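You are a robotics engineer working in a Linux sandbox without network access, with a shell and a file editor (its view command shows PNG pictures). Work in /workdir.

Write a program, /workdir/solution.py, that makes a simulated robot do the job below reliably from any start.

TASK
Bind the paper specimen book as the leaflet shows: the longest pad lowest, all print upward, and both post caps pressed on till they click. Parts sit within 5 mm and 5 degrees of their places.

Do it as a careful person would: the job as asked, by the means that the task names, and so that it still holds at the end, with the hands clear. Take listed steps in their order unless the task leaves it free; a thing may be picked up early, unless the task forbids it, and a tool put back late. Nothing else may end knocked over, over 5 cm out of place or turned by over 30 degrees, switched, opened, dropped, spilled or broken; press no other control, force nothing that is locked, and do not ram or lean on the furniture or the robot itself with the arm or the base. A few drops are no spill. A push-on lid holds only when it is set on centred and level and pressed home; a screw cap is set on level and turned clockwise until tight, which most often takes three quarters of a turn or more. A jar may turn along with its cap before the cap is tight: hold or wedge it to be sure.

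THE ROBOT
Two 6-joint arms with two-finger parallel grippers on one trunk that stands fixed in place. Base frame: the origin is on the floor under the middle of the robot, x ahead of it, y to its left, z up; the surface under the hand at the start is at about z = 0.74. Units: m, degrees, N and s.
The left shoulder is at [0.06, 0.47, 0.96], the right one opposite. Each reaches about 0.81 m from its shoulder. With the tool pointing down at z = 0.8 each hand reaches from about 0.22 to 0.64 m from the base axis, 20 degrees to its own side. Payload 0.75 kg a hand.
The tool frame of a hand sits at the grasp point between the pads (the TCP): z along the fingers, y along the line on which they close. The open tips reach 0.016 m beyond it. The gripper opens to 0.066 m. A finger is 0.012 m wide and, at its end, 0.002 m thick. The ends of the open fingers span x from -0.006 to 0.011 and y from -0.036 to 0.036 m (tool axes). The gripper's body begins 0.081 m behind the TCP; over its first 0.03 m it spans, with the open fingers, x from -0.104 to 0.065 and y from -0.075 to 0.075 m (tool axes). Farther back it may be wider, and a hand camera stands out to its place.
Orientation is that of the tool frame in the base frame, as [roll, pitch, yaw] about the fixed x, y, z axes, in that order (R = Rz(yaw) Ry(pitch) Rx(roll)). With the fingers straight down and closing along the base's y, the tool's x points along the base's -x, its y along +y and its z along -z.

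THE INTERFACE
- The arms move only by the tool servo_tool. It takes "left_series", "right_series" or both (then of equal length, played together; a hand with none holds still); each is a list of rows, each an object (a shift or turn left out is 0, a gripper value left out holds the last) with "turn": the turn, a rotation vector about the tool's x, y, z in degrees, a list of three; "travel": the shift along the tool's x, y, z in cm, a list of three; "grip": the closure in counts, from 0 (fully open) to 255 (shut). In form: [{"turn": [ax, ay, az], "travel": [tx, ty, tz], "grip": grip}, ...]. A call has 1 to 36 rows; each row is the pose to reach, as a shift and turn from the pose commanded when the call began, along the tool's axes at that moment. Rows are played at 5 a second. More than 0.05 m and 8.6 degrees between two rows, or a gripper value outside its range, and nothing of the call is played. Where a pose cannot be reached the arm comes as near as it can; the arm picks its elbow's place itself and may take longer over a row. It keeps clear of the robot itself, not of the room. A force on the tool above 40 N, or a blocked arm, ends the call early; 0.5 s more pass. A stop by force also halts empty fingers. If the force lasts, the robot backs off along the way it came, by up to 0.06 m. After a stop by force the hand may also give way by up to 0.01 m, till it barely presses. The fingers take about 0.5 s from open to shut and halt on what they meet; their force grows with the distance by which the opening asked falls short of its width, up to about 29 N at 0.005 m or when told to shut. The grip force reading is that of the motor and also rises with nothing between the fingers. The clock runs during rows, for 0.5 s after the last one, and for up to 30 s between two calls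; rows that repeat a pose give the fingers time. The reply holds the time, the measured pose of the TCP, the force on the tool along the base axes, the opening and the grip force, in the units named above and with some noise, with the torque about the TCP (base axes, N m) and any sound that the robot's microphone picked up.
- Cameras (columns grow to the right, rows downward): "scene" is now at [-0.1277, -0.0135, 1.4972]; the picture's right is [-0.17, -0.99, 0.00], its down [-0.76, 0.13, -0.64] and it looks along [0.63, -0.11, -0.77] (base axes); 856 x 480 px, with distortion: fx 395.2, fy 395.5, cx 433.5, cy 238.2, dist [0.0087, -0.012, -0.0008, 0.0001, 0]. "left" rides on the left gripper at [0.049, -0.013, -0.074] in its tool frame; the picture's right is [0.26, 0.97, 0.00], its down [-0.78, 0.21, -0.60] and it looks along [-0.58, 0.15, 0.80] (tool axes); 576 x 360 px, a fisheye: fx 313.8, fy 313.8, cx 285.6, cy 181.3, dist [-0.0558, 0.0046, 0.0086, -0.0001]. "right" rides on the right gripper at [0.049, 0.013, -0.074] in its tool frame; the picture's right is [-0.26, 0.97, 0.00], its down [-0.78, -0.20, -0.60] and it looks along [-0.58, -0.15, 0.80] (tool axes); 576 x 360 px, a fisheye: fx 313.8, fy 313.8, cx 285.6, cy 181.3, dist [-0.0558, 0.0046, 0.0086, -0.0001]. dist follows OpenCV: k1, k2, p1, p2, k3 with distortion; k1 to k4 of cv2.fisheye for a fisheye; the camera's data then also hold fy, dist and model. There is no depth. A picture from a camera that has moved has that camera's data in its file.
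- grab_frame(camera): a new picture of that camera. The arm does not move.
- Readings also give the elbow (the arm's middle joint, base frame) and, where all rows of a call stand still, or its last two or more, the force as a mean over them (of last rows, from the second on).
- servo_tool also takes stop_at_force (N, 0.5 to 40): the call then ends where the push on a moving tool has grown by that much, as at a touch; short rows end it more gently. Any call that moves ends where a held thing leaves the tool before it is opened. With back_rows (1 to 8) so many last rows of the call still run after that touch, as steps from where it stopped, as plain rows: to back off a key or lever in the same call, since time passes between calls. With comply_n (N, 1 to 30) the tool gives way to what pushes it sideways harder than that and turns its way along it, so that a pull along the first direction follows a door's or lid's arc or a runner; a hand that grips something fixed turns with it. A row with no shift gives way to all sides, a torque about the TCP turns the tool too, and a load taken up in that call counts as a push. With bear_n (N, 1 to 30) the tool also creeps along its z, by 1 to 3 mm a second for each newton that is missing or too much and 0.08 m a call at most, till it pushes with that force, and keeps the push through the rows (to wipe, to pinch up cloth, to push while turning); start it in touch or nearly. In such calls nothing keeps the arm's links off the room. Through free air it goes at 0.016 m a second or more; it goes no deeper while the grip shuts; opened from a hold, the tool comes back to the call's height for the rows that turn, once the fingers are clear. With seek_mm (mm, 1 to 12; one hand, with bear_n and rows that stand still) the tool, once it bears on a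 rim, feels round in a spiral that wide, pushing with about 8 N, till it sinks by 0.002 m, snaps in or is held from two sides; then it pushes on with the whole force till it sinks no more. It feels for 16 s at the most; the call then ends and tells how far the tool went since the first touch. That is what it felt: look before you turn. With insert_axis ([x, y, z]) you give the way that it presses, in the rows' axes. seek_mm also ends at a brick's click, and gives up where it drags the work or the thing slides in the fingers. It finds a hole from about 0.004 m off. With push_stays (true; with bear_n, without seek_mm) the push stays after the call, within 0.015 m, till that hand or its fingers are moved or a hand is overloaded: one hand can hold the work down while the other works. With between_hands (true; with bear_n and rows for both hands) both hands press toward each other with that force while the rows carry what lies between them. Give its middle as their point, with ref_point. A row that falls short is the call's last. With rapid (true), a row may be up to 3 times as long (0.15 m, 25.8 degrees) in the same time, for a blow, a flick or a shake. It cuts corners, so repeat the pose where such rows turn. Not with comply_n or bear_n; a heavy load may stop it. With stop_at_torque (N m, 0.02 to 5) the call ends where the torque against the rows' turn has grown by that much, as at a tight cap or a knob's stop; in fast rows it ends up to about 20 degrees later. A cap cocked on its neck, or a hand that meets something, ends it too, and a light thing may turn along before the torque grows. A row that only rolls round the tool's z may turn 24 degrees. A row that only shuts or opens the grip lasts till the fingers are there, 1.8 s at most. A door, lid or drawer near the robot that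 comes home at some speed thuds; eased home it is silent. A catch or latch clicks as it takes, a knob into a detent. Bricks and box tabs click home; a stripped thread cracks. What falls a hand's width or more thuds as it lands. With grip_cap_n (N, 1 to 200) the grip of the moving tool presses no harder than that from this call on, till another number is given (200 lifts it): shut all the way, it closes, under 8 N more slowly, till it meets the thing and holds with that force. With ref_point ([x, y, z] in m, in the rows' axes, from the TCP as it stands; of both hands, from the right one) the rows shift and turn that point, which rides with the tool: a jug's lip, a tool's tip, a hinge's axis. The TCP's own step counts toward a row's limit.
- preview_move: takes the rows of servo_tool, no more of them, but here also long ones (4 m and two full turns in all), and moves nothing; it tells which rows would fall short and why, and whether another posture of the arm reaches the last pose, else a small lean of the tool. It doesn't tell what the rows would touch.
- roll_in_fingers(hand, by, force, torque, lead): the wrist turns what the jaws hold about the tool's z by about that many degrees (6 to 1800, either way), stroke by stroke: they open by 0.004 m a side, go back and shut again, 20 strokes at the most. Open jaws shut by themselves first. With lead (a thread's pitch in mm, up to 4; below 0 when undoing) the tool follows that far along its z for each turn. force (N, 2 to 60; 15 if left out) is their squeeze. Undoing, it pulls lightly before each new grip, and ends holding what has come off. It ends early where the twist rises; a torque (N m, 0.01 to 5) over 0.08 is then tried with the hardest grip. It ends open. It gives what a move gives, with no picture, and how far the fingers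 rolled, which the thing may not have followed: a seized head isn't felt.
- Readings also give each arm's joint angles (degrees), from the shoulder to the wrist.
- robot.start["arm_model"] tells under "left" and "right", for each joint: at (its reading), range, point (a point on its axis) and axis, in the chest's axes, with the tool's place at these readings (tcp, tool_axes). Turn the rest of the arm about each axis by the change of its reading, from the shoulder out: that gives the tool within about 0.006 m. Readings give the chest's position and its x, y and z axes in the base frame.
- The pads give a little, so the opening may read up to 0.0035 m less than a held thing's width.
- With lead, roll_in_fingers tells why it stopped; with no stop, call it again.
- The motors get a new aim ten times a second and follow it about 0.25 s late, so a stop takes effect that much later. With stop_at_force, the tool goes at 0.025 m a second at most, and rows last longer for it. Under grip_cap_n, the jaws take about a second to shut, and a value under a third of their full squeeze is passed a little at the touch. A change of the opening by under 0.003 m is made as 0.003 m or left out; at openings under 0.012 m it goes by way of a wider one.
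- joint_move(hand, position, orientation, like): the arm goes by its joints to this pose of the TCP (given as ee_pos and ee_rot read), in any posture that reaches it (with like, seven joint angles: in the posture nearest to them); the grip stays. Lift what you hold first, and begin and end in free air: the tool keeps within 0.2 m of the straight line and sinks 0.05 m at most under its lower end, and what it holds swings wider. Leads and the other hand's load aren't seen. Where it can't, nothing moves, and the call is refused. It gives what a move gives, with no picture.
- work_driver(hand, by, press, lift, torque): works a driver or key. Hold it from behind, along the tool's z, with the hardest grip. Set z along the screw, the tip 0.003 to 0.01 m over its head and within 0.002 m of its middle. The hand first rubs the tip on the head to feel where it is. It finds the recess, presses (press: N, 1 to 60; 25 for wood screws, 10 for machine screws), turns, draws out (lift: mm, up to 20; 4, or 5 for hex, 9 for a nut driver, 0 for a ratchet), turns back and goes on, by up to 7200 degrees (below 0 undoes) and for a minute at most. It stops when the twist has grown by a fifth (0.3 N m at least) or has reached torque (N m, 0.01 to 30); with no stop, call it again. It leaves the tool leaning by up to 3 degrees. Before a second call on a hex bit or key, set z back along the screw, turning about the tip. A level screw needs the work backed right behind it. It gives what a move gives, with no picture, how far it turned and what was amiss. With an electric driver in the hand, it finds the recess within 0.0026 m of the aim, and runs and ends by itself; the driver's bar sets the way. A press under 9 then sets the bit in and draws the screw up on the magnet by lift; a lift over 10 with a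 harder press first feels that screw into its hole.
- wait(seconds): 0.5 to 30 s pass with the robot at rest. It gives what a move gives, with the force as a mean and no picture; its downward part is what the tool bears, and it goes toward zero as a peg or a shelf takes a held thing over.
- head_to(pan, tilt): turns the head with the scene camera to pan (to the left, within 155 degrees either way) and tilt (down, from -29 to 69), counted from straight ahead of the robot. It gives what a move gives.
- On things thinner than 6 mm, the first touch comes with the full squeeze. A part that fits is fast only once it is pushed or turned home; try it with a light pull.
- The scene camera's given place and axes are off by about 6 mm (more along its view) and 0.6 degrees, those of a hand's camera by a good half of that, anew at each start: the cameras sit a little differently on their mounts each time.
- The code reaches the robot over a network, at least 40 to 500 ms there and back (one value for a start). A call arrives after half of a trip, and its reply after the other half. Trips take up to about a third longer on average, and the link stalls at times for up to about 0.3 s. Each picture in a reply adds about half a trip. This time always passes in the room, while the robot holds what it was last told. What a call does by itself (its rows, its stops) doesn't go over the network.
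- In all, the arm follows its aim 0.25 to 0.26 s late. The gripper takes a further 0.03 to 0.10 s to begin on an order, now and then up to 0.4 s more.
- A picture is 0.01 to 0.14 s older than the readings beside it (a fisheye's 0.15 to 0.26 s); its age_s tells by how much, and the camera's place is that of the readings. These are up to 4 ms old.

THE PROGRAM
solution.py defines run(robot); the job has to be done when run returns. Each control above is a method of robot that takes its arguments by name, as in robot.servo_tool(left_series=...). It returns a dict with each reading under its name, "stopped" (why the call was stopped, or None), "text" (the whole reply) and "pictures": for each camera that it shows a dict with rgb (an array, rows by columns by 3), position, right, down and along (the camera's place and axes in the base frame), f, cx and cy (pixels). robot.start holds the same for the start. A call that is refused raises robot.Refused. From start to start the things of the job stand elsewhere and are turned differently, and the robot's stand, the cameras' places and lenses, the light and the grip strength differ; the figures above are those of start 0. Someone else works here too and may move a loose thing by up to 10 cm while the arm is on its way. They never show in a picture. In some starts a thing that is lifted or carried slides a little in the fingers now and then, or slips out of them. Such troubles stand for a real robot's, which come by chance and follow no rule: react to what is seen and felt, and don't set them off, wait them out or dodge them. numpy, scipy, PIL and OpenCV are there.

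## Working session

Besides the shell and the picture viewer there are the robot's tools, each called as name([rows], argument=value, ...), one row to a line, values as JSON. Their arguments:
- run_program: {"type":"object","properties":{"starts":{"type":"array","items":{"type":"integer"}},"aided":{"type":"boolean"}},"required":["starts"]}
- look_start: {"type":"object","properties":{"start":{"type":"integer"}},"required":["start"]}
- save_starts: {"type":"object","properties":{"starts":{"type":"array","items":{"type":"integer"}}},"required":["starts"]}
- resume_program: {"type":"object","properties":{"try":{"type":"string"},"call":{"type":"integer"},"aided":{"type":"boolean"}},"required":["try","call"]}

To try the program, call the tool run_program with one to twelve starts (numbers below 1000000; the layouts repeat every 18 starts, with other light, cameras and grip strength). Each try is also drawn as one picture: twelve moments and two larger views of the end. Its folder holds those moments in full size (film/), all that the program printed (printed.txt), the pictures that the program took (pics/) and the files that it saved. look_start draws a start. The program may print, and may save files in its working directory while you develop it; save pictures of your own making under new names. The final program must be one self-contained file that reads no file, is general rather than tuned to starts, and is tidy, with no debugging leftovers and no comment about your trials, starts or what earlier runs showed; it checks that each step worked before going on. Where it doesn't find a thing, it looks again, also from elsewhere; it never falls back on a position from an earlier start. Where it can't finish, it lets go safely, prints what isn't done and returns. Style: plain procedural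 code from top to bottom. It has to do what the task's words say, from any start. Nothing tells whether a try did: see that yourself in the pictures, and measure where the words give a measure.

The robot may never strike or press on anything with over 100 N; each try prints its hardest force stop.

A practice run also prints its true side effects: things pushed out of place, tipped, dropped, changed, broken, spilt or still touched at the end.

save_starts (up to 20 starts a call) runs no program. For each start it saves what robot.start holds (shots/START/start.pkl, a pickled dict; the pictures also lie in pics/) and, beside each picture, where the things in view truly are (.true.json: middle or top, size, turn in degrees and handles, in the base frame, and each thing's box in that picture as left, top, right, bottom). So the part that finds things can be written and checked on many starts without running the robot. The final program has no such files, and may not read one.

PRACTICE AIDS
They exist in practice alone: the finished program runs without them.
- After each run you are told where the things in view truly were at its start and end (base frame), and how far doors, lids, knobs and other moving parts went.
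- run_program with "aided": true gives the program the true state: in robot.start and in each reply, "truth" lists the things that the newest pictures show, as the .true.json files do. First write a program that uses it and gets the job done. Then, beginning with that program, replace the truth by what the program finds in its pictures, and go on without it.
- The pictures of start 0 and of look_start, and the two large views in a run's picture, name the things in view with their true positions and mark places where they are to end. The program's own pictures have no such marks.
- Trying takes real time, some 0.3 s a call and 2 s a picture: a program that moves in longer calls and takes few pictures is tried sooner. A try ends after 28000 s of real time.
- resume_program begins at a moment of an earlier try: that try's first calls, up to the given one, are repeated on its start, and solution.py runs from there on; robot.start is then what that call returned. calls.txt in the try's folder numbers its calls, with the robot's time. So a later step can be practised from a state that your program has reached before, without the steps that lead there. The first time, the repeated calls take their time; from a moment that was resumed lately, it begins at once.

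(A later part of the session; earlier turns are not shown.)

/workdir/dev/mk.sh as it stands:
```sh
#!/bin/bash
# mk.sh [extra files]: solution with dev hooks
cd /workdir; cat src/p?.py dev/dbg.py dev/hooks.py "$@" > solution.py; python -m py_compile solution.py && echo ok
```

run_program(starts=[100,101,102,105,108,111], aided=true)

```text
start 100: the program ran to its end; ended at 442 s after 182 calls; force stops 0; side effects: none; picture: runs/024_start100/film.png
truly, at the start (base frame, m): back board middle [0.444, 0.148, 0.775], turned -94.0 degrees; green paper pad middle [0.33, -0.041, 0.744], turned -92.0 degrees; pink paper pad middle [0.484, 0.368, 0.744], turned -87.0 degrees; blue paper pad middle [0.549, -0.095, 0.744], turned -107.0 degrees; yellow paper pad middle [0.599, 0.32, 0.744], turned -88.0 degrees; orange paper pad middle [0.403, 0.402, 0.744], turned -85.0 degrees; white paper pad middle [0.432, -0.071, 0.744], turned -101.0 degrees; front cover middle [0.355, 0.156, 0.753], turned -96.0 degrees; spine bar middle [0.33, 0.267, 0.744], turned 170.0 degrees; post cap middle [0.57, 0.104, 0.746], turned -73.0 degrees; post cap middle [0.528, 0.069, 0.746], turned -67.0 degrees
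truly, at the end (base frame, m): back board middle [0.438, 0.152, 0.775], turned -91.0 degrees; green paper pad middle [0.439, 0.154, 0.748], turned -91.0 degrees; pink paper pad middle [0.439, 0.163, 0.756], turned -91.0 degrees; blue paper pad middle [0.439, 0.173, 0.764], turned -91.0 degrees; yellow paper pad middle [0.439, 0.182, 0.772], turned -91.0 degrees; orange paper pad middle [0.403, 0.402, 0.744], turned -85.0 degrees; white paper pad middle [0.432, -0.071, 0.744], turned -101.0 degrees; front cover middle [0.355, 0.156, 0.753], turned -96.0 degrees; spine bar middle [0.33, 0.267, 0.744], turned 170.0 degrees; post cap middle [0.57, 0.104, 0.746], turned -73.0 degrees; post cap middle [0.528, 0.069, 0.746], turned -67.0 degrees
Setback: test drop
Not in place: orange pad, white pad, front cover, spine bar, first cap, second cap

start 101: the program ran to its end; ended at 476 s after 183 calls; force stops 0; side effects: none; picture: runs/024_start101/film.png
truly, at the start (base frame, m): back board middle [0.481, 0.158, 0.775], turned -97.0 degrees; green paper pad middle [0.305, -0.169, 0.744], turned 95.0 degrees; pink paper pad middle [0.443, 0.387, 0.744], turned -103.0 degrees; blue paper pad middle [0.523, -0.081, 0.744], turned -91.0 degrees; yellow paper pad middle [0.591, 0.41, 0.744], turned -119.0 degrees; orange paper pad middle [0.342, 0.403, 0.744], turned -92.0 degrees; white paper pad middle [0.511, -0.243, 0.744], turned 76.0 degrees; front cover middle [0.387, 0.23, 0.753], turned -82.0 degrees; spine bar middle [0.342, 0.098, 0.744], turned 123.0 degrees; post cap middle [0.326, 0.241, 0.746], turned -2.0 degrees; post cap middle [0.409, 0.089, 0.746], turned 57.0 degrees; specimen book leaflet middle [0.731, 0.106, 0.873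], turned -89.0 degrees
truly, at the end (base frame, m): back board middle [0.481, 0.16, 0.775], turned -97.0 degrees; green paper pad middle [0.481, 0.162, 0.748], turned -97.0 degrees; pink paper pad middle [0.482, 0.171, 0.756], turned -97.0 degrees; blue paper pad middle [0.483, 0.18, 0.764], turned -97.0 degrees; yellow paper pad middle [0.484, 0.19, 0.772], turned -97.0 degrees; orange paper pad middle [0.343, 0.403, 0.744], turned -92.0 degrees; white paper pad middle [0.511, -0.243, 0.744], turned 76.0 degrees; front cover middle [0.387, 0.23, 0.753], turned -82.0 degrees; spine bar middle [0.342, 0.098, 0.744], turned 123.0 degrees; post cap middle [0.326, 0.241, 0.746], turned -2.0 degrees; post cap middle [0.409, 0.089, 0.746], turned 57.0 degrees
Setback: test drop
Not in place: orange pad, white pad, front cover, spine bar, first cap, second cap

start 102: the program ran to its end; ended at 2360 s after 776 calls; force stops 0; side effects: none; picture: runs/024_start102/film.png
truly, at the start (base frame, m): back board middle [0.553, 0.202, 0.775], turned -83.0 degrees; green paper pad middle [0.391, -0.018, 0.744], turned -86.0 degrees; pink paper pad middle [0.433, 0.447, 0.744], turned -90.0 degrees; blue paper pad middle [0.605, -0.064, 0.744], turned -116.0 degrees; yellow paper pad middle [0.537, 0.463, 0.744], turned -68.0 degrees; orange paper pad middle [0.322, 0.518, 0.744], turned -81.0 degrees; white paper pad middle [0.48, 0.021, 0.744], turned -102.0 degrees; front cover middle [0.341, 0.367, 0.753], turned -88.0 degrees; spine bar middle [0.385, 0.287, 0.744], turned -74.0 degrees; post cap middle [0.359, 0.157, 0.746], turned 119.0 degrees; post cap middle [0.32, -0.138, 0.746], turned -158.0 degrees
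truly, at the end (base frame, m): back board middle [0.552, 0.201, 0.775], turned -84.0 degrees; green paper pad middle [0.552, 0.203, 0.748], turned -84.0 degrees; pink paper pad middle [0.5, 0.424, 0.75], turned -90.0 degrees; blue paper pad middle [0.38, 0.522, 0.744], turned 95.0 degrees; yellow paper pad middle [0.537, 0.463, 0.744], turned -68.0 degrees; orange paper pad middle [0.342, 0.227, 0.744], turned 92.0 degrees; white paper pad middle [0.429, 0.259, 0.744], turned -87.0 degrees; front cover middle [0.341, 0.367, 0.753], turned -88.0 degrees; spine bar middle [0.441, 0.161, 0.744], turned 86.0 degrees; post cap middle [0.425, 0.36, 0.746], turned -86.0 degrees; post cap middle [0.581, 0.354, 0.746], turned -154.0 degrees; cover rest middle [0.341, 0.367, 0.746], turned -88.0 degrees
Setback: test drop
Setback: the right arm does not follow its aim
Setback: no arm gets at the pink pad
Setback: no arm gets at the pink pad
Setback: no arm gets at the pink pad
Setback: no arm gets at the pink pad
Setback: no arm gets at the pink pad
Setback: no arm gets at the pink pad
Setback: no arm gets at the pink pad
Setback: no arm gets at the pink pad
Setback: no arm gets at the pink pad
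Setback: no arm gets at the pink pad
Setback: no arm gets at the pink pad
Setback: no arm gets at the pink pad
Setback: the left arm was stopped: stopped in row 6 (left hand): the held thing left the tool; the commanded pose is now the measured one
Setback: no arm gets at the pink pad
Setback: no arm gets at the pink pad
Setback: no arm gets at the pink pad
Setback: no arm gets at the pink pad
Setback: no arm gets at the pink pad
Setback: no arm gets at the pink pad
Not in place: pink pad, blue pad, yellow pad, orange pad, white pad, front cover, spine bar, first cap, second cap

start 105: the program ran to its end; ended at 494 s after 199 calls; force stops 0; side effects: none; picture: runs/024_start105/film.png
truly, at the start (base frame, m): back board middle [0.439, 0.162, 0.775], turned -87.0 degrees; green paper pad middle [0.32, -0.195, 0.744], turned 113.0 degrees; pink paper pad middle [0.282, 0.132, 0.744], turned -90.0 degrees; blue paper pad middle [0.548, -0.019, 0.744], turned 107.0 degrees; yellow paper pad middle [0.514, 0.408, 0.744], turned -147.0 degrees; orange paper pad middle [0.38, 0.411, 0.744], turned -83.0 degrees; white paper pad middle [0.446, -0.069, 0.744], turned -98.0 degrees; front cover middle [0.36, 0.23, 0.753], turned -90.0 degrees; spine bar middle [0.579, 0.162, 0.744], turned -132.0 degrees; post cap middle [0.299, 0.325, 0.746], turned -46.0 degrees; post cap middle [0.38, -0.055, 0.746], turned -102.0 degrees
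truly, at the end (base frame, m): back board middle [0.438, 0.163, 0.775], turned -87.0 degrees; green paper pad middle [0.438, 0.165, 0.748], turned -87.0 degrees; pink paper pad middle [0.438, 0.175, 0.756], turned -87.0 degrees; blue paper pad middle [0.437, 0.184, 0.764], turned -87.0 degrees; yellow paper pad middle [0.436, 0.194, 0.772], turned -87.0 degrees; orange paper pad middle [0.38, 0.411, 0.744], turned -83.0 degrees; white paper pad middle [0.446, -0.069, 0.744], turned -98.0 degrees; front cover middle [0.566, 0.29, 0.741], turned -91.0 degrees; spine bar middle [0.579, 0.162, 0.744], turned -132.0 degrees; post cap middle [0.299, 0.325, 0.746], turned -46.0 degrees; post cap middle [0.38, -0.055, 0.746], turned -102.0 degrees; cover rest middle [0.36, 0.23, 0.746], turned -90.0 degrees
Setback: test drop
Not in place: orange pad, white pad, front cover, spine bar, first cap, second cap

start 108: the program ran to its end; ended at 569 s after 239 calls; force stops 0; side effects: none; picture: runs/024_start108/film.png
truly, at the start (base frame, m): back board middle [0.436, -0.169, 0.775], turned 92.0 degrees; green paper pad middle [0.309, -0.407, 0.744], turned -83.0 degrees; pink paper pad middle [0.423, 0.098, 0.744], turned -119.0 degrees; blue paper pad middle [0.553, -0.182, 0.744], turned -85.0 degrees; yellow paper pad middle [0.541, 0.052, 0.744], turned 86.0 degrees; orange paper pad middle [0.305, 0.114, 0.744], turned -86.0 degrees; white paper pad middle [0.434, -0.365, 0.744], turned -91.0 degrees; front cover middle [0.315, -0.061, 0.753], turned -72.0 degrees; spine bar middle [0.354, -0.234, 0.744], turned -137.0 degrees; post cap middle [0.423, -0.446, 0.746], turned -64.0 degrees; post cap middle [0.567, -0.332, 0.746],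 turned -6.0 degrees
truly, at the end (base frame, m): back board middle [0.431, -0.172, 0.775], turned 91.0 degrees; green paper pad middle [0.431, -0.174, 0.748], turned 90.0 degrees; pink paper pad middle [0.432, -0.183, 0.756], turned 90.0 degrees; blue paper pad middle [0.431, -0.193, 0.764], turned 90.0 degrees; yellow paper pad middle [0.432, -0.203, 0.772], turned 90.0 degrees; orange paper pad middle [0.305, 0.114, 0.744], turned -86.0 degrees; white paper pad middle [0.434, -0.365, 0.744], turned -91.0 degrees; front cover middle [0.315, -0.061, 0.753], turned -72.0 degrees; spine bar middle [0.354, -0.234, 0.744], turned -137.0 degrees; post cap middle [0.423, -0.446, 0.746], turned -64.0 degrees; post cap middle [0.567, -0.332, 0.746], turned -6.0 degrees; yellow tier card middle [0.378, 0.855, 0.781], turned -90.0 degrees; orange tier card middle [0.426, 0.855, 0.793], turned -90.0 degrees; red tier card middle [0.474, 0.855, 0.804], turned -90.0 degrees
Setback: test drop
Not in place: orange pad, white pad, front cover, spine bar, first cap, second cap

start 111: the program ran to its end; ended at 446 s after 188 calls; force stops 0; side effects: none; picture: runs/024_start111/film.png
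truly, at the start (base frame, m): back board middle [0.484, 0.207, 0.775], turned -90.0 degrees; green paper pad middle [0.348, -0.09, 0.744], turned -112.0 degrees; pink paper pad middle [0.429, 0.471, 0.744], turned -89.0 degrees; blue paper pad middle [0.469, 0.002, 0.744], turned 100.0 degrees; yellow paper pad middle [0.554, 0.487, 0.744], turned -85.0 degrees; orange paper pad middle [0.325, 0.508, 0.744], turned -55.0 degrees; white paper pad middle [0.334, 0.109, 0.744], turned 93.0 degrees; front cover middle [0.32, 0.28, 0.753], turned -77.0 degrees; spine bar middle [0.529, -0.166, 0.744], turned -157.0 degrees; post cap middle [0.556, 0.232, 0.746], turned 90.0 degrees; post cap middle [0.389, 0.193, 0.746], turned -7.0 degrees
truly, at the end (base frame, m): back board middle [0.48, 0.212, 0.775], turned -88.0 degrees; green paper pad middle [0.479, 0.214, 0.748], turned -88.0 degrees; pink paper pad middle [0.479, 0.223, 0.756], turned -88.0 degrees; blue paper pad middle [0.478, 0.233, 0.764], turned -89.0 degrees; yellow paper pad middle [0.478, 0.242, 0.772], turned -89.0 degrees; orange paper pad middle [0.325, 0.508, 0.744], turned -55.0 degrees; white paper pad middle [0.334, 0.109, 0.744], turned 93.0 degrees; front cover middle [0.32, 0.28, 0.753], turned -77.0 degrees; spine bar middle [0.529, -0.166, 0.744], turned -157.0 degrees; post cap middle [0.556, 0.232, 0.746], turned 90.0 degrees; post cap middle [0.389, 0.193, 0.746], turned -7.0 degrees; cover rest middle [0.32, 0.28, 0.746], turned -77.0 degrees
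Setback: test drop
Not in place: orange pad, white pad, front cover, spine bar, first cap, second cap
```

```bash
cd /workdir; for s in 100 101 105 108 111; do echo "== $s"; grep -A14 DROPPED runs/024_start$s/log.txt | grep -E "look|PLAN" | cut -c1-200 | head -3; done; dev/mk.sh
```

```text
== 100
[ 69  166.4]    PLAN pink pad left ('carry', 0.115, 0, 0) (0.500,0.353,0.7400,95)
[ 72  175.9]      look finge:9/./././. *pink:-- *pink:-- *pink:-- *pink:-- *pink:-- *pink:-- *pink:-- *pink:9/./9/./. green:9/9/./9/9 yello:5/9/./9/. white:9/./././. spine:9/9/./9/.  err[-2.9  0.3 -0.
[ 74  179.3]      look finge:9/./././. *pink:9/./9/./. green:7/9/./9/9 spine:9/9/./9/.  err[-3.1  0.3  0.2] yaw0 ttilt12
== 101
[ 83  222.1]    PLAN pink pad left ('drag', 0.078, 120, -20) (0.489,0.453,0.7400,-100)
[ 86  230.2]      look finge:9/./././. *pink:9/6/6/8/. orang:4/9/0/7/. green:9/./././. front:9/9/./9/.  err[-3.6  1.  -5.7] yaw-1 ttilt9
[ 88  233.3]      look finge:7/./././. *pink:9/././8/. orang:5/9/./9/. front:9/9/./9/.  err[-3.9  1.3 -5.5] yaw-1 ttilt9
== 105
[104  264.5]    PLAN pink pad left ('bind', 0.012, 0, 0) None
[107  273.3]      look finge:9/./././. *pink:7/9/6/9/. green:9/./9/./. white:9/9/9/./. blue:9/9/././. spine:9/9/9/./.  err[ 4.3  4.2 -5.4] yaw1 ttilt4
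[109  276.1]      look finge:9/./././. *pink:7/9/6/9/. green:9/./././. white:-- blue:5/./././.  err[ 4.2  4.4 -5.1] yaw1 ttilt4
== 108
[ 94  230.8]    PLAN pink pad right ('carry', 0.115, 180, 0) (0.569,-0.395,0.7400,-88)
[ 97  240.1]      look finge:8/./././. *pink:-- *pink:-- *pink:-- *pink:-- *pink:-- *pink:-- *pink:-- *pink:9/9/./9/. green:9/9/././9 blue:9/./9/./. white:./9/9/./.  err[ 1.6  3.1 -1.2] yaw1 ttilt10
[ 99  243.4]      look finge:9/./././. *pink:9/9/./9/. green:9/9/././9 blue:-- back:./9/././.  err[1.5 1.8 0.2] yaw1 ttilt10
== 111
[ 70  162.1]    PLAN pink pad left ('carry', 0.078, 0, 0) (0.480,0.361,0.7400,100)
[ 73  171.3]      look finge:9/./././. *pink:7/./9/./. green:9/9/././9 yello:8/9/9/./. white:8/./9/./.  err[ 4.4 -0.1 -5.7] yaw-1 ttilt4
[ 75  174.0]      look finge:9/./././. *pink:7/./9/./. green:9/9/././9 yello:9/./././.  err[ 5.1  0.2 -5.7] yaw-2 ttilt4
ok
```

run_program(starts=[112,113,114,115,116,117,124,125,128,130,131,132], aided=true)

```text
start 112: the program ran to its end; ended at 931 s after 418 calls; force stops 0; side effects: none; picture: runs/025_start112/film.png
truly, at the start (base frame, m): back board middle [0.47, -0.252, 0.775], turned 19.0 degrees; green paper pad middle [0.314, -0.567, 0.744], turned 13.0 degrees; pink paper pad middle [0.411, 0.032, 0.744], turned -98.0 degrees; blue paper pad middle [0.581, -0.489, 0.744], turned -176.0 degrees; yellow paper pad middle [0.539, 0.127, 0.744], turned -102.0 degrees; orange paper pad middle [0.288, 0.029, 0.744], turned 46.0 degrees; white paper pad middle [0.292, -0.43, 0.744], turned -45.0 degrees; front cover middle [0.306, -0.178, 0.753], turned -86.0 degrees; spine bar middle [0.42, -0.378, 0.744], turned 30.0 degrees; post cap middle [0.286, -0.261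, 0.746], turned 77.0 degrees; post cap middle [0.465, -0.091, 0.746], turned -10.0 degrees; specimen book leaflet middle [0.73, -0.198, 0.873], turned -100.0 degrees
truly, at the end (base frame, m): back board middle [0.465, -0.256, 0.775], turned 21.0 degrees; green paper pad middle [0.463, -0.256, 0.748], turned 21.0 degrees; pink paper pad middle [0.455, -0.261, 0.756], turned 20.0 degrees; blue paper pad middle [0.446, -0.264, 0.764], turned 20.0 degrees; yellow paper pad middle [0.437, -0.268, 0.772], turned 20.0 degrees; orange paper pad middle [0.428, -0.271, 0.78], turned 20.0 degrees; white paper pad middle [0.419, -0.274, 0.788], turned 20.0 degrees; front cover middle [0.41, -0.277, 0.793], turned 20.0 degrees; spine bar middle [0.381, -0.288, 0.799], turned 20.0 degrees; post cap middle [0.387, -0.304, 0.81], turned 48.0 degrees; post cap middle [0.375, -0.272, 0.811], turned -163.0 degrees; yellow tier card middle [0.328, 0.805, 0.781], turned -90.0 degrees; orange tier card middle [0.376, 0.805, 0.793], turned -90.0 degrees; red tier card middle [0.424, 0.805, 0.804], turned -90.0 degrees; header card middle [0.472, 0.805, 0.818], turned -90.0 degrees; grooved card holder middle [0.4, 0.805, 0.753], turned -90.0 degrees
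The book is bound.

start 113: the program ran to its end; ended at 814 s after 396 calls; force stops 0; side effects: none; picture: runs/025_start113/film.png
truly, at the start (base frame, m): back board middle [0.535, -0.193, 0.775], turned 102.0 degrees; green paper pad middle [0.338, -0.432, 0.744], turned -116.0 degrees; pink paper pad middle [0.399, 0.039, 0.744], turned -93.0 degrees; blue paper pad middle [0.551, -0.537, 0.744], turned -71.0 degrees; yellow paper pad middle [0.524, 0.064, 0.744], turned 157.0 degrees; orange paper pad middle [0.272, 0.001, 0.744], turned -35.0 degrees; white paper pad middle [0.431, -0.181, 0.744], turned -92.0 degrees; front cover middle [0.256, -0.206, 0.753], turned -97.0 degrees; spine bar middle [0.341, -0.274, 0.744], turned 104.0 degrees; post cap middle [0.318, -0.227, 0.746], turned -111.0 degrees; post cap middle [0.328, -0.164, 0.746], turned -18.0 degrees; specimen book leaflet middle [0.714, -0.157, 0.873], turned -90.0 degrees
truly, at the end (base frame, m): back board middle [0.526, -0.197, 0.775], turned 97.0 degrees; green paper pad middle [0.526, -0.199, 0.748], turned 97.0 degrees; pink paper pad middle [0.527, -0.208, 0.756], turned 97.0 degrees; blue paper pad middle [0.528, -0.218, 0.764], turned 98.0 degrees; yellow paper pad middle [0.529, -0.227, 0.772], turned 97.0 degrees; orange paper pad middle [0.531, -0.237, 0.78], turned 97.0 degrees; white paper pad middle [0.532, -0.246, 0.788], turned 97.0 degrees; front cover middle [0.534, -0.256, 0.793], turned 96.0 degrees; spine bar middle [0.537, -0.287, 0.799], turned 96.0 degrees; post cap middle [0.52, -0.289, 0.81], turned -50.0 degrees; post cap middle [0.554, -0.285, 0.81], turned 26.0 degrees; orange tier card middle [0.376, 0.805, 0.793], turned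 -90.0 degrees; yellow tier card middle [0.328, 0.805, 0.781], turned -90.0 degrees; red tier card middle [0.424, 0.805, 0.804], turned -90.0 degrees; header card middle [0.472, 0.805, 0.818], turned -90.0 degrees; grooved card holder middle [0.4, 0.805, 0.753], turned -90.0 degrees
The book is bound.

start 114: the program ran to its end; ended at 721 s after 354 calls; force stops 0; side effects: none; picture: runs/025_start114/film.png
truly, at the start (base frame, m): back board middle [0.401, 0.119, 0.775], turned -78.0 degrees; green paper pad middle [0.294, -0.052, 0.744], turned -87.0 degrees; pink paper pad middle [0.387, 0.387, 0.744], turned -88.0 degrees; blue paper pad middle [0.47, -0.139, 0.744], turned -87.0 degrees; yellow paper pad middle [0.477, 0.323, 0.744], turned -90.0 degrees; orange paper pad middle [0.27, 0.51, 0.744], turned -79.0 degrees; white paper pad middle [0.39, -0.075, 0.744], turned -87.0 degrees; front cover middle [0.279, 0.205, 0.753], turned -86.0 degrees; spine bar middle [0.301, 0.364, 0.744], turned 133.0 degrees; post cap middle [0.297, -0.229, 0.746], turned 82.0 degrees; post cap middle [0.488, 0.121, 0.746], turned -108.0 degrees
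truly, at the end (base frame, m): back board middle [0.395, 0.13, 0.775], turned -77.0 degrees; green paper pad middle [0.395, 0.131, 0.748], turned -77.0 degrees; pink paper pad middle [0.393, 0.14, 0.756], turned -77.0 degrees; blue paper pad middle [0.391, 0.15, 0.764], turned -77.0 degrees; yellow paper pad middle [0.389, 0.159, 0.772], turned -76.0 degrees; orange paper pad middle [0.386, 0.168, 0.78], turned -76.0 degrees; white paper pad middle [0.384, 0.177, 0.788], turned -76.0 degrees; front cover middle [0.382, 0.187, 0.793], turned -76.0 degrees; spine bar middle [0.374, 0.217, 0.799], turned 102.0 degrees; post cap middle [0.358, 0.213, 0.81], turned -52.0 degrees; post cap middle [0.391, 0.221, 0.81], turned 75.0 degrees
The book is bound.

start 115: the program ran to its end; ended at 950 s after 413 calls; force stops 0; side effects: none; picture: runs/025_start115/film.png
truly, at the start (base frame, m): back board middle [0.488, 0.106, 0.775], turned -86.0 degrees; green paper pad middle [0.336, -0.174, 0.744], turned -89.0 degrees; pink paper pad middle [0.485, 0.328, 0.744], turned 82.0 degrees; blue paper pad middle [0.43, -0.256, 0.744], turned -90.0 degrees; yellow paper pad middle [0.597, 0.258, 0.744], turned -83.0 degrees; orange paper pad middle [0.335, 0.361, 0.744], turned -50.0 degrees; white paper pad middle [0.46, -0.075, 0.744], turned -23.0 degrees; front cover middle [0.326, 0.143, 0.753], turned -113.0 degrees; spine bar middle [0.331, -0.011, 0.744], turned -110.0 degrees; post cap middle [0.575, 0.125, 0.746], turned 91.0 degrees; post cap middle [0.425, 0.132, 0.746], turned -29.0 degrees
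truly, at the end (base frame, m): back board middle [0.485, 0.11, 0.775], turned -85.0 degrees; green paper pad middle [0.485, 0.112, 0.748], turned -85.0 degrees; pink paper pad middle [0.484, 0.122, 0.756], turned -85.0 degrees; blue paper pad middle [0.483, 0.131, 0.764], turned -85.0 degrees; yellow paper pad middle [0.482, 0.141, 0.772], turned -84.0 degrees; orange paper pad middle [0.481, 0.151, 0.78], turned -84.0 degrees; white paper pad middle [0.48, 0.16, 0.788], turned -84.0 degrees; front cover middle [0.479, 0.169, 0.793], turned -84.0 degrees; spine bar middle [0.476, 0.2, 0.799], turned 96.0 degrees; post cap middle [0.459, 0.198, 0.81], turned 131.0 degrees; post cap middle [0.493, 0.202, 0.81], turned 60.0 degrees
The book is bound.

start 116: the program ran to its end; ended at 936 s after 411 calls; force stops 0; side effects: none; picture: runs/025_start116/film.png
truly, at the start (base frame, m): back board middle [0.465, -0.196, 0.775], turned 94.0 degrees; green paper pad middle [0.279, -0.462, 0.744], turned 95.0 degrees; pink paper pad middle [0.325, 0.004, 0.744], turned -170.0 degrees; blue paper pad middle [0.537, -0.464, 0.744], turned 71.0 degrees; yellow paper pad middle [0.525, 0.118, 0.744], turned 165.0 degrees; orange paper pad middle [0.339, 0.162, 0.744], turned 77.0 degrees; white paper pad middle [0.415, -0.456, 0.744], turned -94.0 degrees; front cover middle [0.337, -0.243, 0.753], turned -93.0 degrees; spine bar middle [0.25, -0.211, 0.744], turned -77.0 degrees; post cap middle [0.293, -0.147, 0.746], turned 103.0 degrees; post cap middle [0.449, -0.333, 0.746], turned -159.0 degrees
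truly, at the end (base frame, m): back board middle [0.455, -0.201, 0.775], turned 91.0 degrees; green paper pad middle [0.456, -0.203, 0.748], turned 90.0 degrees; pink paper pad middle [0.456, -0.213, 0.756], turned 90.0 degrees; blue paper pad middle [0.456, -0.222, 0.764], turned 90.0 degrees; yellow paper pad middle [0.456, -0.232, 0.772], turned 91.0 degrees; orange paper pad middle [0.456, -0.241, 0.78], turned 90.0 degrees; white paper pad middle [0.456, -0.25, 0.788], turned 90.0 degrees; front cover middle [0.456, -0.26, 0.793], turned 90.0 degrees; spine bar middle [0.456, -0.291, 0.799], turned 90.0 degrees; post cap middle [0.473, -0.291, 0.81], turned 129.0 degrees; post cap middle [0.439, -0.291, 0.81], turned 22.0 degrees; orange tier card middle [0.376, 0.805, 0.793], turned -90.0 degrees; yellow tier card middle [0.328, 0.805, 0.781], turned -90.0 degrees; red tier card middle [0.424, 0.805, 0.804], turned -90.0 degrees; header card middle [0.472, 0.805, 0.818], turned -90.0 degrees; grooved card holder middle [0.4, 0.805, 0.753], turned -90.0 degrees
Setback: the left arm was stopped: stopped in row 6 (left hand): the held thing left the tool; the commanded pose is now the measured one
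Setback: the spine bar is not where it was
The book is bound.

start 117: the program ran to its end; ended at 870 s after 349 calls; force stops 0; side effects: none; picture: runs/025_start117/film.png
truly, at the start (base frame, m): back board middle [0.5, 0.173, 0.775], turned -140.0 degrees; green paper pad middle [0.386, -0.031, 0.744], turned 7.0 degrees; pink paper pad middle [0.418, 0.437, 0.744], turned 91.0 degrees; blue paper pad middle [0.561, -0.172, 0.744], turned 14.0 degrees; yellow paper pad middle [0.538, 0.441, 0.744], turned -48.0 degrees; orange paper pad middle [0.312, 0.411, 0.744], turned -81.0 degrees; white paper pad middle [0.332, 0.068, 0.744], turned -2.0 degrees; front cover middle [0.33, 0.21, 0.753], turned -123.0 degrees; spine bar middle [0.334, -0.129, 0.744], turned 173.0 degrees; post cap middle [0.421, -0.196, 0.746], turned 160.0 degrees; post cap middle [0.53, 0.035, 0.746], turned -173.0 degrees; specimen book leaflet middle [0.721, 0.127, 0.873], turned -89.0 degrees
truly, at the end (base frame, m): back board middle [0.49, 0.177, 0.775], turned -137.0 degrees; green paper pad middle [0.492, 0.178, 0.748], turned -137.0 degrees; pink paper pad middle [0.498, 0.185, 0.756], turned -137.0 degrees; blue paper pad middle [0.505, 0.192, 0.764], turned -138.0 degrees; yellow paper pad middle [0.512, 0.199, 0.772], turned -138.0 degrees; orange paper pad middle [0.519, 0.205, 0.78], turned -138.0 degrees; white paper pad middle [0.526, 0.211, 0.788], turned -138.0 degrees; front cover middle [0.533, 0.217, 0.793], turned -138.0 degrees; spine bar middle [0.551, 0.219, 0.799], turned -134.0 degrees; post cap middle [0.416, 0.238, 0.746], turned -94.0 degrees; post cap middle [0.398, 0.193, 0.746], turned 5.0 degrees
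Setback: the left arm was stopped: stopped in row 4 (left hand): the held thing left the tool; the commanded pose is now the measured one
Setback: no arm gets at the spine bar
Setback: no arm gets at the spine bar
Setback: no arm gets at the spine bar
Setback: no arm gets at the spine bar
Setback: no arm gets at the spine bar
Setback: no arm gets at the spine bar
Setback: no arm gets at the spine bar
Setback: no arm gets at the spine bar
Setback: no arm gets at the spine bar
Setback: no arm gets at the spine bar
Setback: no arm gets at the spine bar
Setback: no arm gets at the spine bar
Setback: no arm gets at the spine bar
Setback: no arm gets at the spine bar
Setback: no arm gets at the spine bar
Setback: no arm gets at the spine bar
Setback: no arm gets at the spine bar
Setback: no arm gets at the spine bar
Setback: no arm gets at the spine bar
Setback: no arm gets at the spine bar
Not in place: spine bar, first cap, second cap

start 124: the program ran to its end; ended at 999 s after 344 calls; force stops 0; side effects: none; picture: runs/025_start124/film.png
truly, at the start (base frame, m): back board middle [0.577, -0.001, 0.775], turned -163.0 degrees; green paper pad middle [0.393, -0.184, 0.744], turned 84.0 degrees; pink paper pad middle [0.488, 0.174, 0.744], turned -94.0 degrees; blue paper pad middle [0.61, -0.349, 0.744], turned -10.0 degrees; yellow paper pad middle [0.637, 0.178, 0.744], turned -95.0 degrees; orange paper pad middle [0.396, 0.334, 0.744], turned 18.0 degrees; white paper pad middle [0.591, -0.224, 0.744], turned -68.0 degrees; front cover middle [0.403, 0.077, 0.753], turned -99.0 degrees; spine bar middle [0.357, -0.026, 0.744], turned -74.0 degrees; post cap middle [0.489, -0.119, 0.746], turned 139.0 degrees; post cap middle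 [0.446, -0.005, 0.746], turned 86.0 degrees
truly, at the end (base frame, m): back board middle [0.474, -0.291, 0.775], turned -92.0 degrees; green paper pad middle [0.474, -0.289, 0.748], turned -92.0 degrees; pink paper pad middle [0.474, -0.279, 0.756], turned -92.0 degrees; blue paper pad middle [0.475, -0.27, 0.764], turned -92.0 degrees; yellow paper pad middle [0.666, 0.097, 0.744], turned -94.0 degrees; orange paper pad middle [0.53, -0.491, 0.744], turned -88.0 degrees; white paper pad middle [0.591, -0.224, 0.744], turned -68.0 degrees; front cover middle [0.403, 0.077, 0.753], turned -99.0 degrees; spine bar middle [0.377, -0.226, 0.744], turned -66.0 degrees; post cap middle [0.397, -0.278, 0.746], turned -103.0 degrees; post cap middle [0.377, -0.173, 0.746], turned 141.0 degrees
Setback: the right arm was stopped: stopped in row 5 (right hand): the held thing left the tool; the commanded pose is now the measured one
Setback: the left arm was stopped: stopped in row 6 (left hand): the held thing left the tool; the commanded pose is now the measured one
Setback: the yellow pad is not where it was
Setback: no arm gets at the yellow pad
Setback: no arm gets at the yellow pad
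Setback: no arm gets at the yellow pad
Setback: no arm gets at the yellow pad
Setback: no arm gets at the yellow pad
Setback: no arm gets at the yellow pad
Setback: no arm gets at the yellow pad
Setback: no arm gets at the yellow pad
Setback: no arm gets at the yellow pad
Setback: no arm gets at the yellow pad
Setback: no arm gets at the yellow pad
Setback: no arm gets at the yellow pad
Setback: no arm gets at the yellow pad
Setback: no arm gets at the yellow pad
Setback: no arm gets at the yellow pad
Setback: no arm gets at the yellow pad
Setback: no arm gets at the yellow pad
Setback: no arm gets at the yellow pad
Not in place: yellow pad, orange pad, white pad, front cover, spine bar, first cap, second cap

start 125: the program ran to its end; ended at 1199 s after 547 calls; force stops 0; side effects: none; picture: runs/025_start125/film.png
truly, at the start (base frame, m): back board middle [0.599, 0.091, 0.775], turned 153.0 degrees; green paper pad middle [0.354, -0.176, 0.744], turned -91.0 degrees; pink paper pad middle [0.496, 0.299, 0.744], turned -100.0 degrees; blue paper pad middle [0.66, -0.308, 0.744], turned -173.0 degrees; yellow paper pad middle [0.616, 0.261, 0.744], turned -59.0 degrees; orange paper pad middle [0.371, 0.344, 0.744], turned -171.0 degrees; white paper pad middle [0.543, -0.158, 0.744], turned -63.0 degrees; front cover middle [0.406, 0.123, 0.753], turned -84.0 degrees; spine bar middle [0.423, -0.002, 0.744], turned -69.0 degrees; post cap middle [0.608, -0.05, 0.746], turned -32.0 degrees; post cap middle [0.444, -0.224, 0.746], turned -83.0 degrees
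truly, at the end (base frame, m): back board middle [0.523, 0.499, 0.775], turned 122.0 degrees; green paper pad middle [0.524, 0.497, 0.748], turned 123.0 degrees; pink paper pad middle [0.529, 0.489, 0.756], turned 123.0 degrees; blue paper pad middle [0.534, 0.48, 0.764], turned 123.0 degrees; yellow paper pad middle [0.539, 0.473, 0.772], turned 123.0 degrees; orange paper pad middle [0.544, 0.465, 0.78], turned 122.0 degrees; white paper pad middle [0.55, 0.457, 0.788], turned 123.0 degrees; front cover middle [0.555, 0.449, 0.793], turned 123.0 degrees; spine bar middle [0.572, 0.423, 0.799], turned 122.0 degrees; post cap middle [0.557, 0.414, 0.81], turned -28.0 degrees; post cap middle [0.585, 0.432, 0.81], turned 78.0 degrees
Setback: the blue pad lies the other way round
Setback: the spine bar is not where it was
The book is bound.

start 128: the program ran to its end; ended at 1393 s after 583 calls; force stops 0; side effects: none; picture: runs/025_start128/film.png
truly, at the start (base frame, m): back board middle [0.611, -0.099, 0.775], turned 121.0 degrees; green paper pad middle [0.434, -0.287, 0.744], turned 82.0 degrees; pink paper pad middle [0.542, 0.178, 0.744], turned -91.0 degrees; blue paper pad middle [0.662, -0.368, 0.744], turned 86.0 degrees; yellow paper pad middle [0.671, 0.187, 0.744], turned -144.0 degrees; orange paper pad middle [0.451, 0.201, 0.744], turned -84.0 degrees; white paper pad middle [0.544, -0.343, 0.744], turned -66.0 degrees; front cover middle [0.443, -0.063, 0.753], turned -94.0 degrees; spine bar middle [0.417, 0.052, 0.744], turned 119.0 degrees; post cap middle [0.483, -0.148, 0.746], turned -121.0 degrees; post cap middle [0.384, -0.148, 0.746], turned -66.0 degrees
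truly, at the end (base frame, m): back board middle [0.504, 0.396, 0.775], turned 89.0 degrees; green paper pad middle [0.502, 0.394, 0.748], turned 90.0 degrees; pink paper pad middle [0.502, 0.385, 0.756], turned 90.0 degrees; blue paper pad middle [0.502, 0.375, 0.764], turned 90.0 degrees; yellow paper pad middle [0.502, 0.366, 0.772], turned 90.0 degrees; orange paper pad middle [0.502, 0.356, 0.78], turned 90.0 degrees; white paper pad middle [0.502, 0.347, 0.788], turned 90.0 degrees; front cover middle [0.502, 0.337, 0.793], turned 90.0 degrees; spine bar middle [0.503, 0.306, 0.799], turned -90.0 degrees; post cap middle [0.485, 0.307, 0.81], turned -170.0 degrees; post cap middle [0.519, 0.306, 0.81], turned 118.0 degrees
Setback: the green pad is not where it was
The book is bound.

start 130: the program ran to its end; ended at 891 s after 439 calls; force stops 0; side effects: none; picture: runs/025_start130/film.png
truly, at the start (base frame, m): back board middle [0.47, -0.252, 0.775], turned 19.0 degrees; green paper pad middle [0.314, -0.567, 0.744], turned 13.0 degrees; pink paper pad middle [0.411, 0.032, 0.744], turned -98.0 degrees; blue paper pad middle [0.581, -0.489, 0.744], turned -176.0 degrees; yellow paper pad middle [0.539, 0.127, 0.744], turned -102.0 degrees; orange paper pad middle [0.288, 0.029, 0.744], turned 46.0 degrees; white paper pad middle [0.292, -0.43, 0.744], turned -45.0 degrees; front cover middle [0.306, -0.178, 0.753], turned -86.0 degrees; spine bar middle [0.42, -0.378, 0.744], turned 30.0 degrees; post cap middle [0.286, -0.261, 0.746], turned 77.0 degrees; post cap middle [0.465, -0.091, 0.746], turned -10.0 degrees; specimen book leaflet middle [0.73, -0.198, 0.873], turned -100.0 degrees
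truly, at the end (base frame, m): back board middle [0.461, -0.258, 0.775], turned 20.0 degrees; green paper pad middle [0.46, -0.259, 0.748], turned 20.0 degrees; pink paper pad middle [0.451, -0.261, 0.756], turned 20.0 degrees; blue paper pad middle [0.442, -0.265, 0.764], turned 20.0 degrees; yellow paper pad middle [0.433, -0.268, 0.772], turned 20.0 degrees; orange paper pad middle [0.423, -0.271, 0.78], turned 20.0 degrees; white paper pad middle [0.415, -0.274, 0.788], turned 21.0 degrees; front cover middle [0.406, -0.278, 0.793], turned 21.0 degrees; spine bar middle [0.377, -0.289, 0.799], turned 20.0 degrees; post cap middle [0.383, -0.305, 0.81], turned 58.0 degrees; post cap middle [0.371, -0.273, 0.81], turned 90.0 degrees; yellow tier card middle [0.328, 0.805, 0.781], turned -90.0 degrees; orange tier card middle [0.376, 0.805, 0.793], turned -90.0 degrees; red tier card middle [0.424, 0.805, 0.804], turned -90.0 degrees; header card middle [0.472, 0.805, 0.818], turned -90.0 degrees; grooved card holder middle [0.4, 0.805, 0.753], turned -90.0 degrees
Setback: the green pad is not where it was
The book is bound.

start 131: the program ran to its end; ended at 789 s after 351 calls; force stops 0; side effects: none; picture: runs/025_start131/film.png
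truly, at the start (base frame, m): back board middle [0.535, -0.193, 0.775], turned 102.0 degrees; green paper pad middle [0.338, -0.432, 0.744], turned -116.0 degrees; pink paper pad middle [0.399, 0.039, 0.744], turned -93.0 degrees; blue paper pad middle [0.551, -0.537, 0.744], turned -71.0 degrees; yellow paper pad middle [0.524, 0.064, 0.744], turned 157.0 degrees; orange paper pad middle [0.272, 0.001, 0.744], turned -35.0 degrees; white paper pad middle [0.431, -0.181, 0.744], turned -92.0 degrees; front cover middle [0.256, -0.206, 0.753], turned -97.0 degrees; spine bar middle [0.341, -0.274, 0.744], turned 104.0 degrees; post cap middle [0.318, -0.227, 0.746], turned -111.0 degrees; post cap middle [0.328, -0.164, 0.746], turned -18.0 degrees; specimen book leaflet middle [0.714, -0.157, 0.873], turned -90.0 degrees
truly, at the end (base frame, m): back board middle [0.53, -0.196, 0.775], turned 99.0 degrees; green paper pad middle [0.53, -0.198, 0.748], turned 100.0 degrees; pink paper pad middle [0.532, -0.207, 0.756], turned 100.0 degrees; blue paper pad middle [0.533, -0.217, 0.764], turned 100.0 degrees; yellow paper pad middle [0.534, -0.226, 0.772], turned 100.0 degrees; orange paper pad middle [0.536, -0.235, 0.78], turned 100.0 degrees; white paper pad middle [0.537, -0.245, 0.788], turned 100.0 degrees; front cover middle [0.54, -0.254, 0.793], turned 100.0 degrees; spine bar middle [0.545, -0.285, 0.799], turned 99.0 degrees; post cap middle [0.561, -0.282, 0.81], turned -41.0 degrees; post cap middle [0.528, -0.287, 0.81], turned 20.0 degrees; orange tier card middle [0.376, 0.805, 0.793], turned -90.0 degrees; yellow tier card middle [0.328, 0.805, 0.781], turned -90.0 degrees; red tier card middle [0.424, 0.805, 0.804], turned -90.0 degrees; header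 card middle [0.472, 0.805, 0.818], turned -90.0 degrees; grooved card holder middle [0.4, 0.805, 0.753], turned -90.0 degrees
The book is bound.

start 132: the program ran to its end; ended at 697 s after 334 calls; force stops 0; side effects: none; picture: runs/025_start132/film.png
truly, at the start (base frame, m): back board middle [0.401, 0.119, 0.775], turned -78.0 degrees; green paper pad middle [0.294, -0.052, 0.744], turned -87.0 degrees; pink paper pad middle [0.387, 0.387, 0.744], turned -88.0 degrees; blue paper pad middle [0.47, -0.139, 0.744], turned -87.0 degrees; yellow paper pad middle [0.477, 0.323, 0.744], turned -90.0 degrees; orange paper pad middle [0.27, 0.51, 0.744], turned -79.0 degrees; white paper pad middle [0.39, -0.075, 0.744], turned -87.0 degrees; front cover middle [0.279, 0.205, 0.753], turned -86.0 degrees; spine bar middle [0.301, 0.364, 0.744], turned 133.0 degrees; post cap middle [0.297, -0.229, 0.746], turned 82.0 degrees; post cap middle [0.488, 0.121, 0.746], turned -108.0 degrees
truly, at the end (base frame, m): back board middle [0.394, 0.125, 0.775], turned -77.0 degrees; green paper pad middle [0.393, 0.126, 0.748], turned -77.0 degrees; pink paper pad middle [0.391, 0.136, 0.756], turned -77.0 degrees; blue paper pad middle [0.389, 0.145, 0.764], turned -77.0 degrees; yellow paper pad middle [0.387, 0.154, 0.772], turned -76.0 degrees; orange paper pad middle [0.385, 0.163, 0.78], turned -76.0 degrees; white paper pad middle [0.382, 0.173, 0.788], turned -78.0 degrees; front cover middle [0.38, 0.182, 0.793], turned -77.0 degrees; spine bar middle [0.373, 0.212, 0.799], turned 103.0 degrees; post cap middle [0.356, 0.208, 0.81], turned -65.0 degrees; post cap middle [0.39, 0.216, 0.81], turned -2.0 degrees
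The book is bound.
```

```bash
cd /workdir && ls && wc -l src/p?.py && cat dev/sb.sh dev/lg.sh && dev/sb.sh 25
```

```text
__pycache__
cal.pkl
coldata.pkl
dev
m.png
m0.png
m1.png
m2.png
pics
runs
shots
solution.py
src
src_r17
src_r19
src_r23
start0
v.png
v2.png
  282 src/p1.py
  360 src/p2.py
  293 src/p3.py
  169 src/p4.py
  254 src/p5.py
  353 src/p6.py
 1711 total
#!/bin/bash
# sb.sh run : each setback with its context
for d in runs/$(printf %03d $1)_*; do
awk -v d=$(basename $d) '/ (take|put_down|thread|fit_cap|drag|press_home|calibrate|search) /{ctx=$0; sub(/^\[[^]]*\] +/,"",ctx)} / look /{lk=$0; sub(/^\[[^]]*\] +/,"",lk); gsub(/\*[a-z]+:-- /,"",lk)} /SETBACK/{s=$0; gsub(/ +/," ",s); sub(/the (left|right) arm was stopped: stopped in /,"",s); sub(/; the commanded.*/,"",s); sub(/ [0-9.]+\] SETBACK/,"]",s); print substr(d,10), s, "|", substr(ctx,1,50), "|", (s ~ /where it was|flat/ ? substr(lk,1,70) : "")}' $d/log.txt
done
#!/bin/bash
# lg.sh rundir from to : log lines between call numbers
awk -v a=$2 -v b=$3 '{n=substr($0,2,index($0," ")>2&&substr($0,5,1)!=" "?4:3)+0; if(n>=a&&n<=b) print}' runs/$1/log.txt | grep -vE "set_opening|reach_for|plan_step|\] +(land|come_down|survey)( |$)" | sed -E 's/^\[ *([0-9]+) +[0-9.]+\] +/\1 /; s/  +/ /g' | cut -c1-${4:-170}
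116 [117] row 6 (left hand): the held thing left the tool | take left yellow pad ('carry', 0.06, 0, -18) | 
116 [298] the spine bar is not where it was | take right spine bar ('bind', 0, 0, 0) | look finge:9/./././.  err[18.5 47.6 -0.1] yaw3 ttilt0
117 [258] row 4 (left hand): the held thing left the tool | thread left | 
117 [330] no arm gets at the spine bar | put_down left (0.416,0.242,0.7400,88) | 
117 [331] no arm gets at the spine bar | put_down left (0.416,0.242,0.7400,88) | 
117 [332] no arm gets at the spine bar | put_down left (0.416,0.242,0.7400,88) | 
117 [333] no arm gets at the spine bar | put_down left (0.416,0.242,0.7400,88) | 
117 [334] no arm gets at the spine bar | put_down left (0.416,0.242,0.7400,88) | 
117 [335] no arm gets at the spine bar | put_down left (0.416,0.242,0.7400,88) | 
117 [336] no arm gets at the spine bar | put_down left (0.416,0.242,0.7400,88) | 
117 [337] no arm gets at the spine bar | put_down left (0.416,0.242,0.7400,88) | 
117 [338] no arm gets at the spine bar | put_down left (0.416,0.242,0.7400,88) | 
117 [339] no arm gets at the spine bar | put_down left (0.416,0.242,0.7400,88) | 
117 [340] no arm gets at the spine bar | put_down left (0.416,0.242,0.7400,88) | 
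117 [341] no arm gets at the spine bar | put_down left (0.416,0.242,0.7400,88) | 
117 [342] no arm gets at the spine bar | put_down left (0.416,0.242,0.7400,88) | 
117 [343] no arm gets at the spine bar | put_down left (0.416,0.242,0.7400,88) | 
117 [344] no arm gets at the spine bar | put_down left (0.416,0.242,0.7400,88) | 
117 [345] no arm gets at the spine bar | put_down left (0.416,0.242,0.7400,88) | 
117 [346] no arm gets at the spine bar | put_down left (0.416,0.242,0.7400,88) | 
117 [347] no arm gets at the spine bar | put_down left (0.416,0.242,0.7400,88) | 
117 [348] no arm gets at the spine bar | put_down left (0.416,0.242,0.7400,88) | 
117 [349] no arm gets at the spine bar | put_down left (0.416,0.242,0.7400,88) | 
124 [ 55] row 5 (right hand): the held thing left the tool | thread right | 
124 [103] row 6 (left hand): the held thing left the tool | put_down left (0.358,-0.086,0.7400,-79) | 
124 [183] the yellow pad is not where it was | drag left yellow pad ('drag', 0.06, 270, -20) (0.5 | look finge:8/./././.  err[-25.4  81.3   0.1] yaw-0 ttilt0
124 [250] no arm gets at the yellow pad | put_down right (0.400,-0.280,0.7400,125) | 
124 [251] no arm gets at the yellow pad | put_down right (0.400,-0.280,0.7400,125) | 
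124 [329] no arm gets at the yellow pad | put_down right (0.531,-0.441,0.7400,-89) | 
124 [330] no arm gets at the yellow pad | put_down right (0.531,-0.441,0.7400,-89) | 
124 [331] no arm gets at the yellow pad | put_down right (0.531,-0.441,0.7400,-89) | 
124 [332] no arm gets at the yellow pad | put_down right (0.531,-0.441,0.7400,-89) | 
124 [333] no arm gets at the yellow pad | put_down right (0.531,-0.441,0.7400,-89) | 
124 [334] no arm gets at the yellow pad | put_down right (0.531,-0.441,0.7400,-89) | 
124 [335] no arm gets at the yellow pad | put_down right (0.531,-0.441,0.7400,-89) | 
124 [336] no arm gets at the yellow pad | put_down right (0.531,-0.441,0.7400,-89) | 
124 [337] no arm gets at the yellow pad | put_down right (0.531,-0.441,0.7400,-89) | 
124 [338] no arm gets at the yellow pad | put_down right (0.531,-0.441,0.7400,-89) | 
124 [339] no arm gets at the yellow pad | put_down right (0.531,-0.441,0.7400,-89) | 
124 [340] no arm gets at the yellow pad | put_down right (0.531,-0.441,0.7400,-89) | 
124 [341] no arm gets at the yellow pad | put_down right (0.531,-0.441,0.7400,-89) | 
124 [342] no arm gets at the yellow pad | put_down right (0.531,-0.441,0.7400,-89) | 
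124 [343] no arm gets at the yellow pad | put_down right (0.531,-0.441,0.7400,-89) | 
124 [344] no arm gets at the yellow pad | put_down right (0.531,-0.441,0.7400,-89) | 
125 [143] the blue pad lies the other way round | take left blue pad ('bind', 0.01, 0, 0) | 
125 [366] the spine bar is not where it was | take left spine bar ('bind', 0, 0, 0) | look finge:9/./././.  err[-38.2  45.9  -0. ] yaw-4 ttilt0
128 [ 79] the green pad is not where it was | take left green pad ('carry', 0.128, 0, -35) | look finge:9/./././.  err[-58.2  77.6  -0. ] yaw1 ttilt0
130 [ 27] the green pad is not where it was | take right green pad ('carry', 0.088, 0, -18) | look finge:9/./././.  err[-33.6  66.9   0. ] yaw8 ttilt0
```

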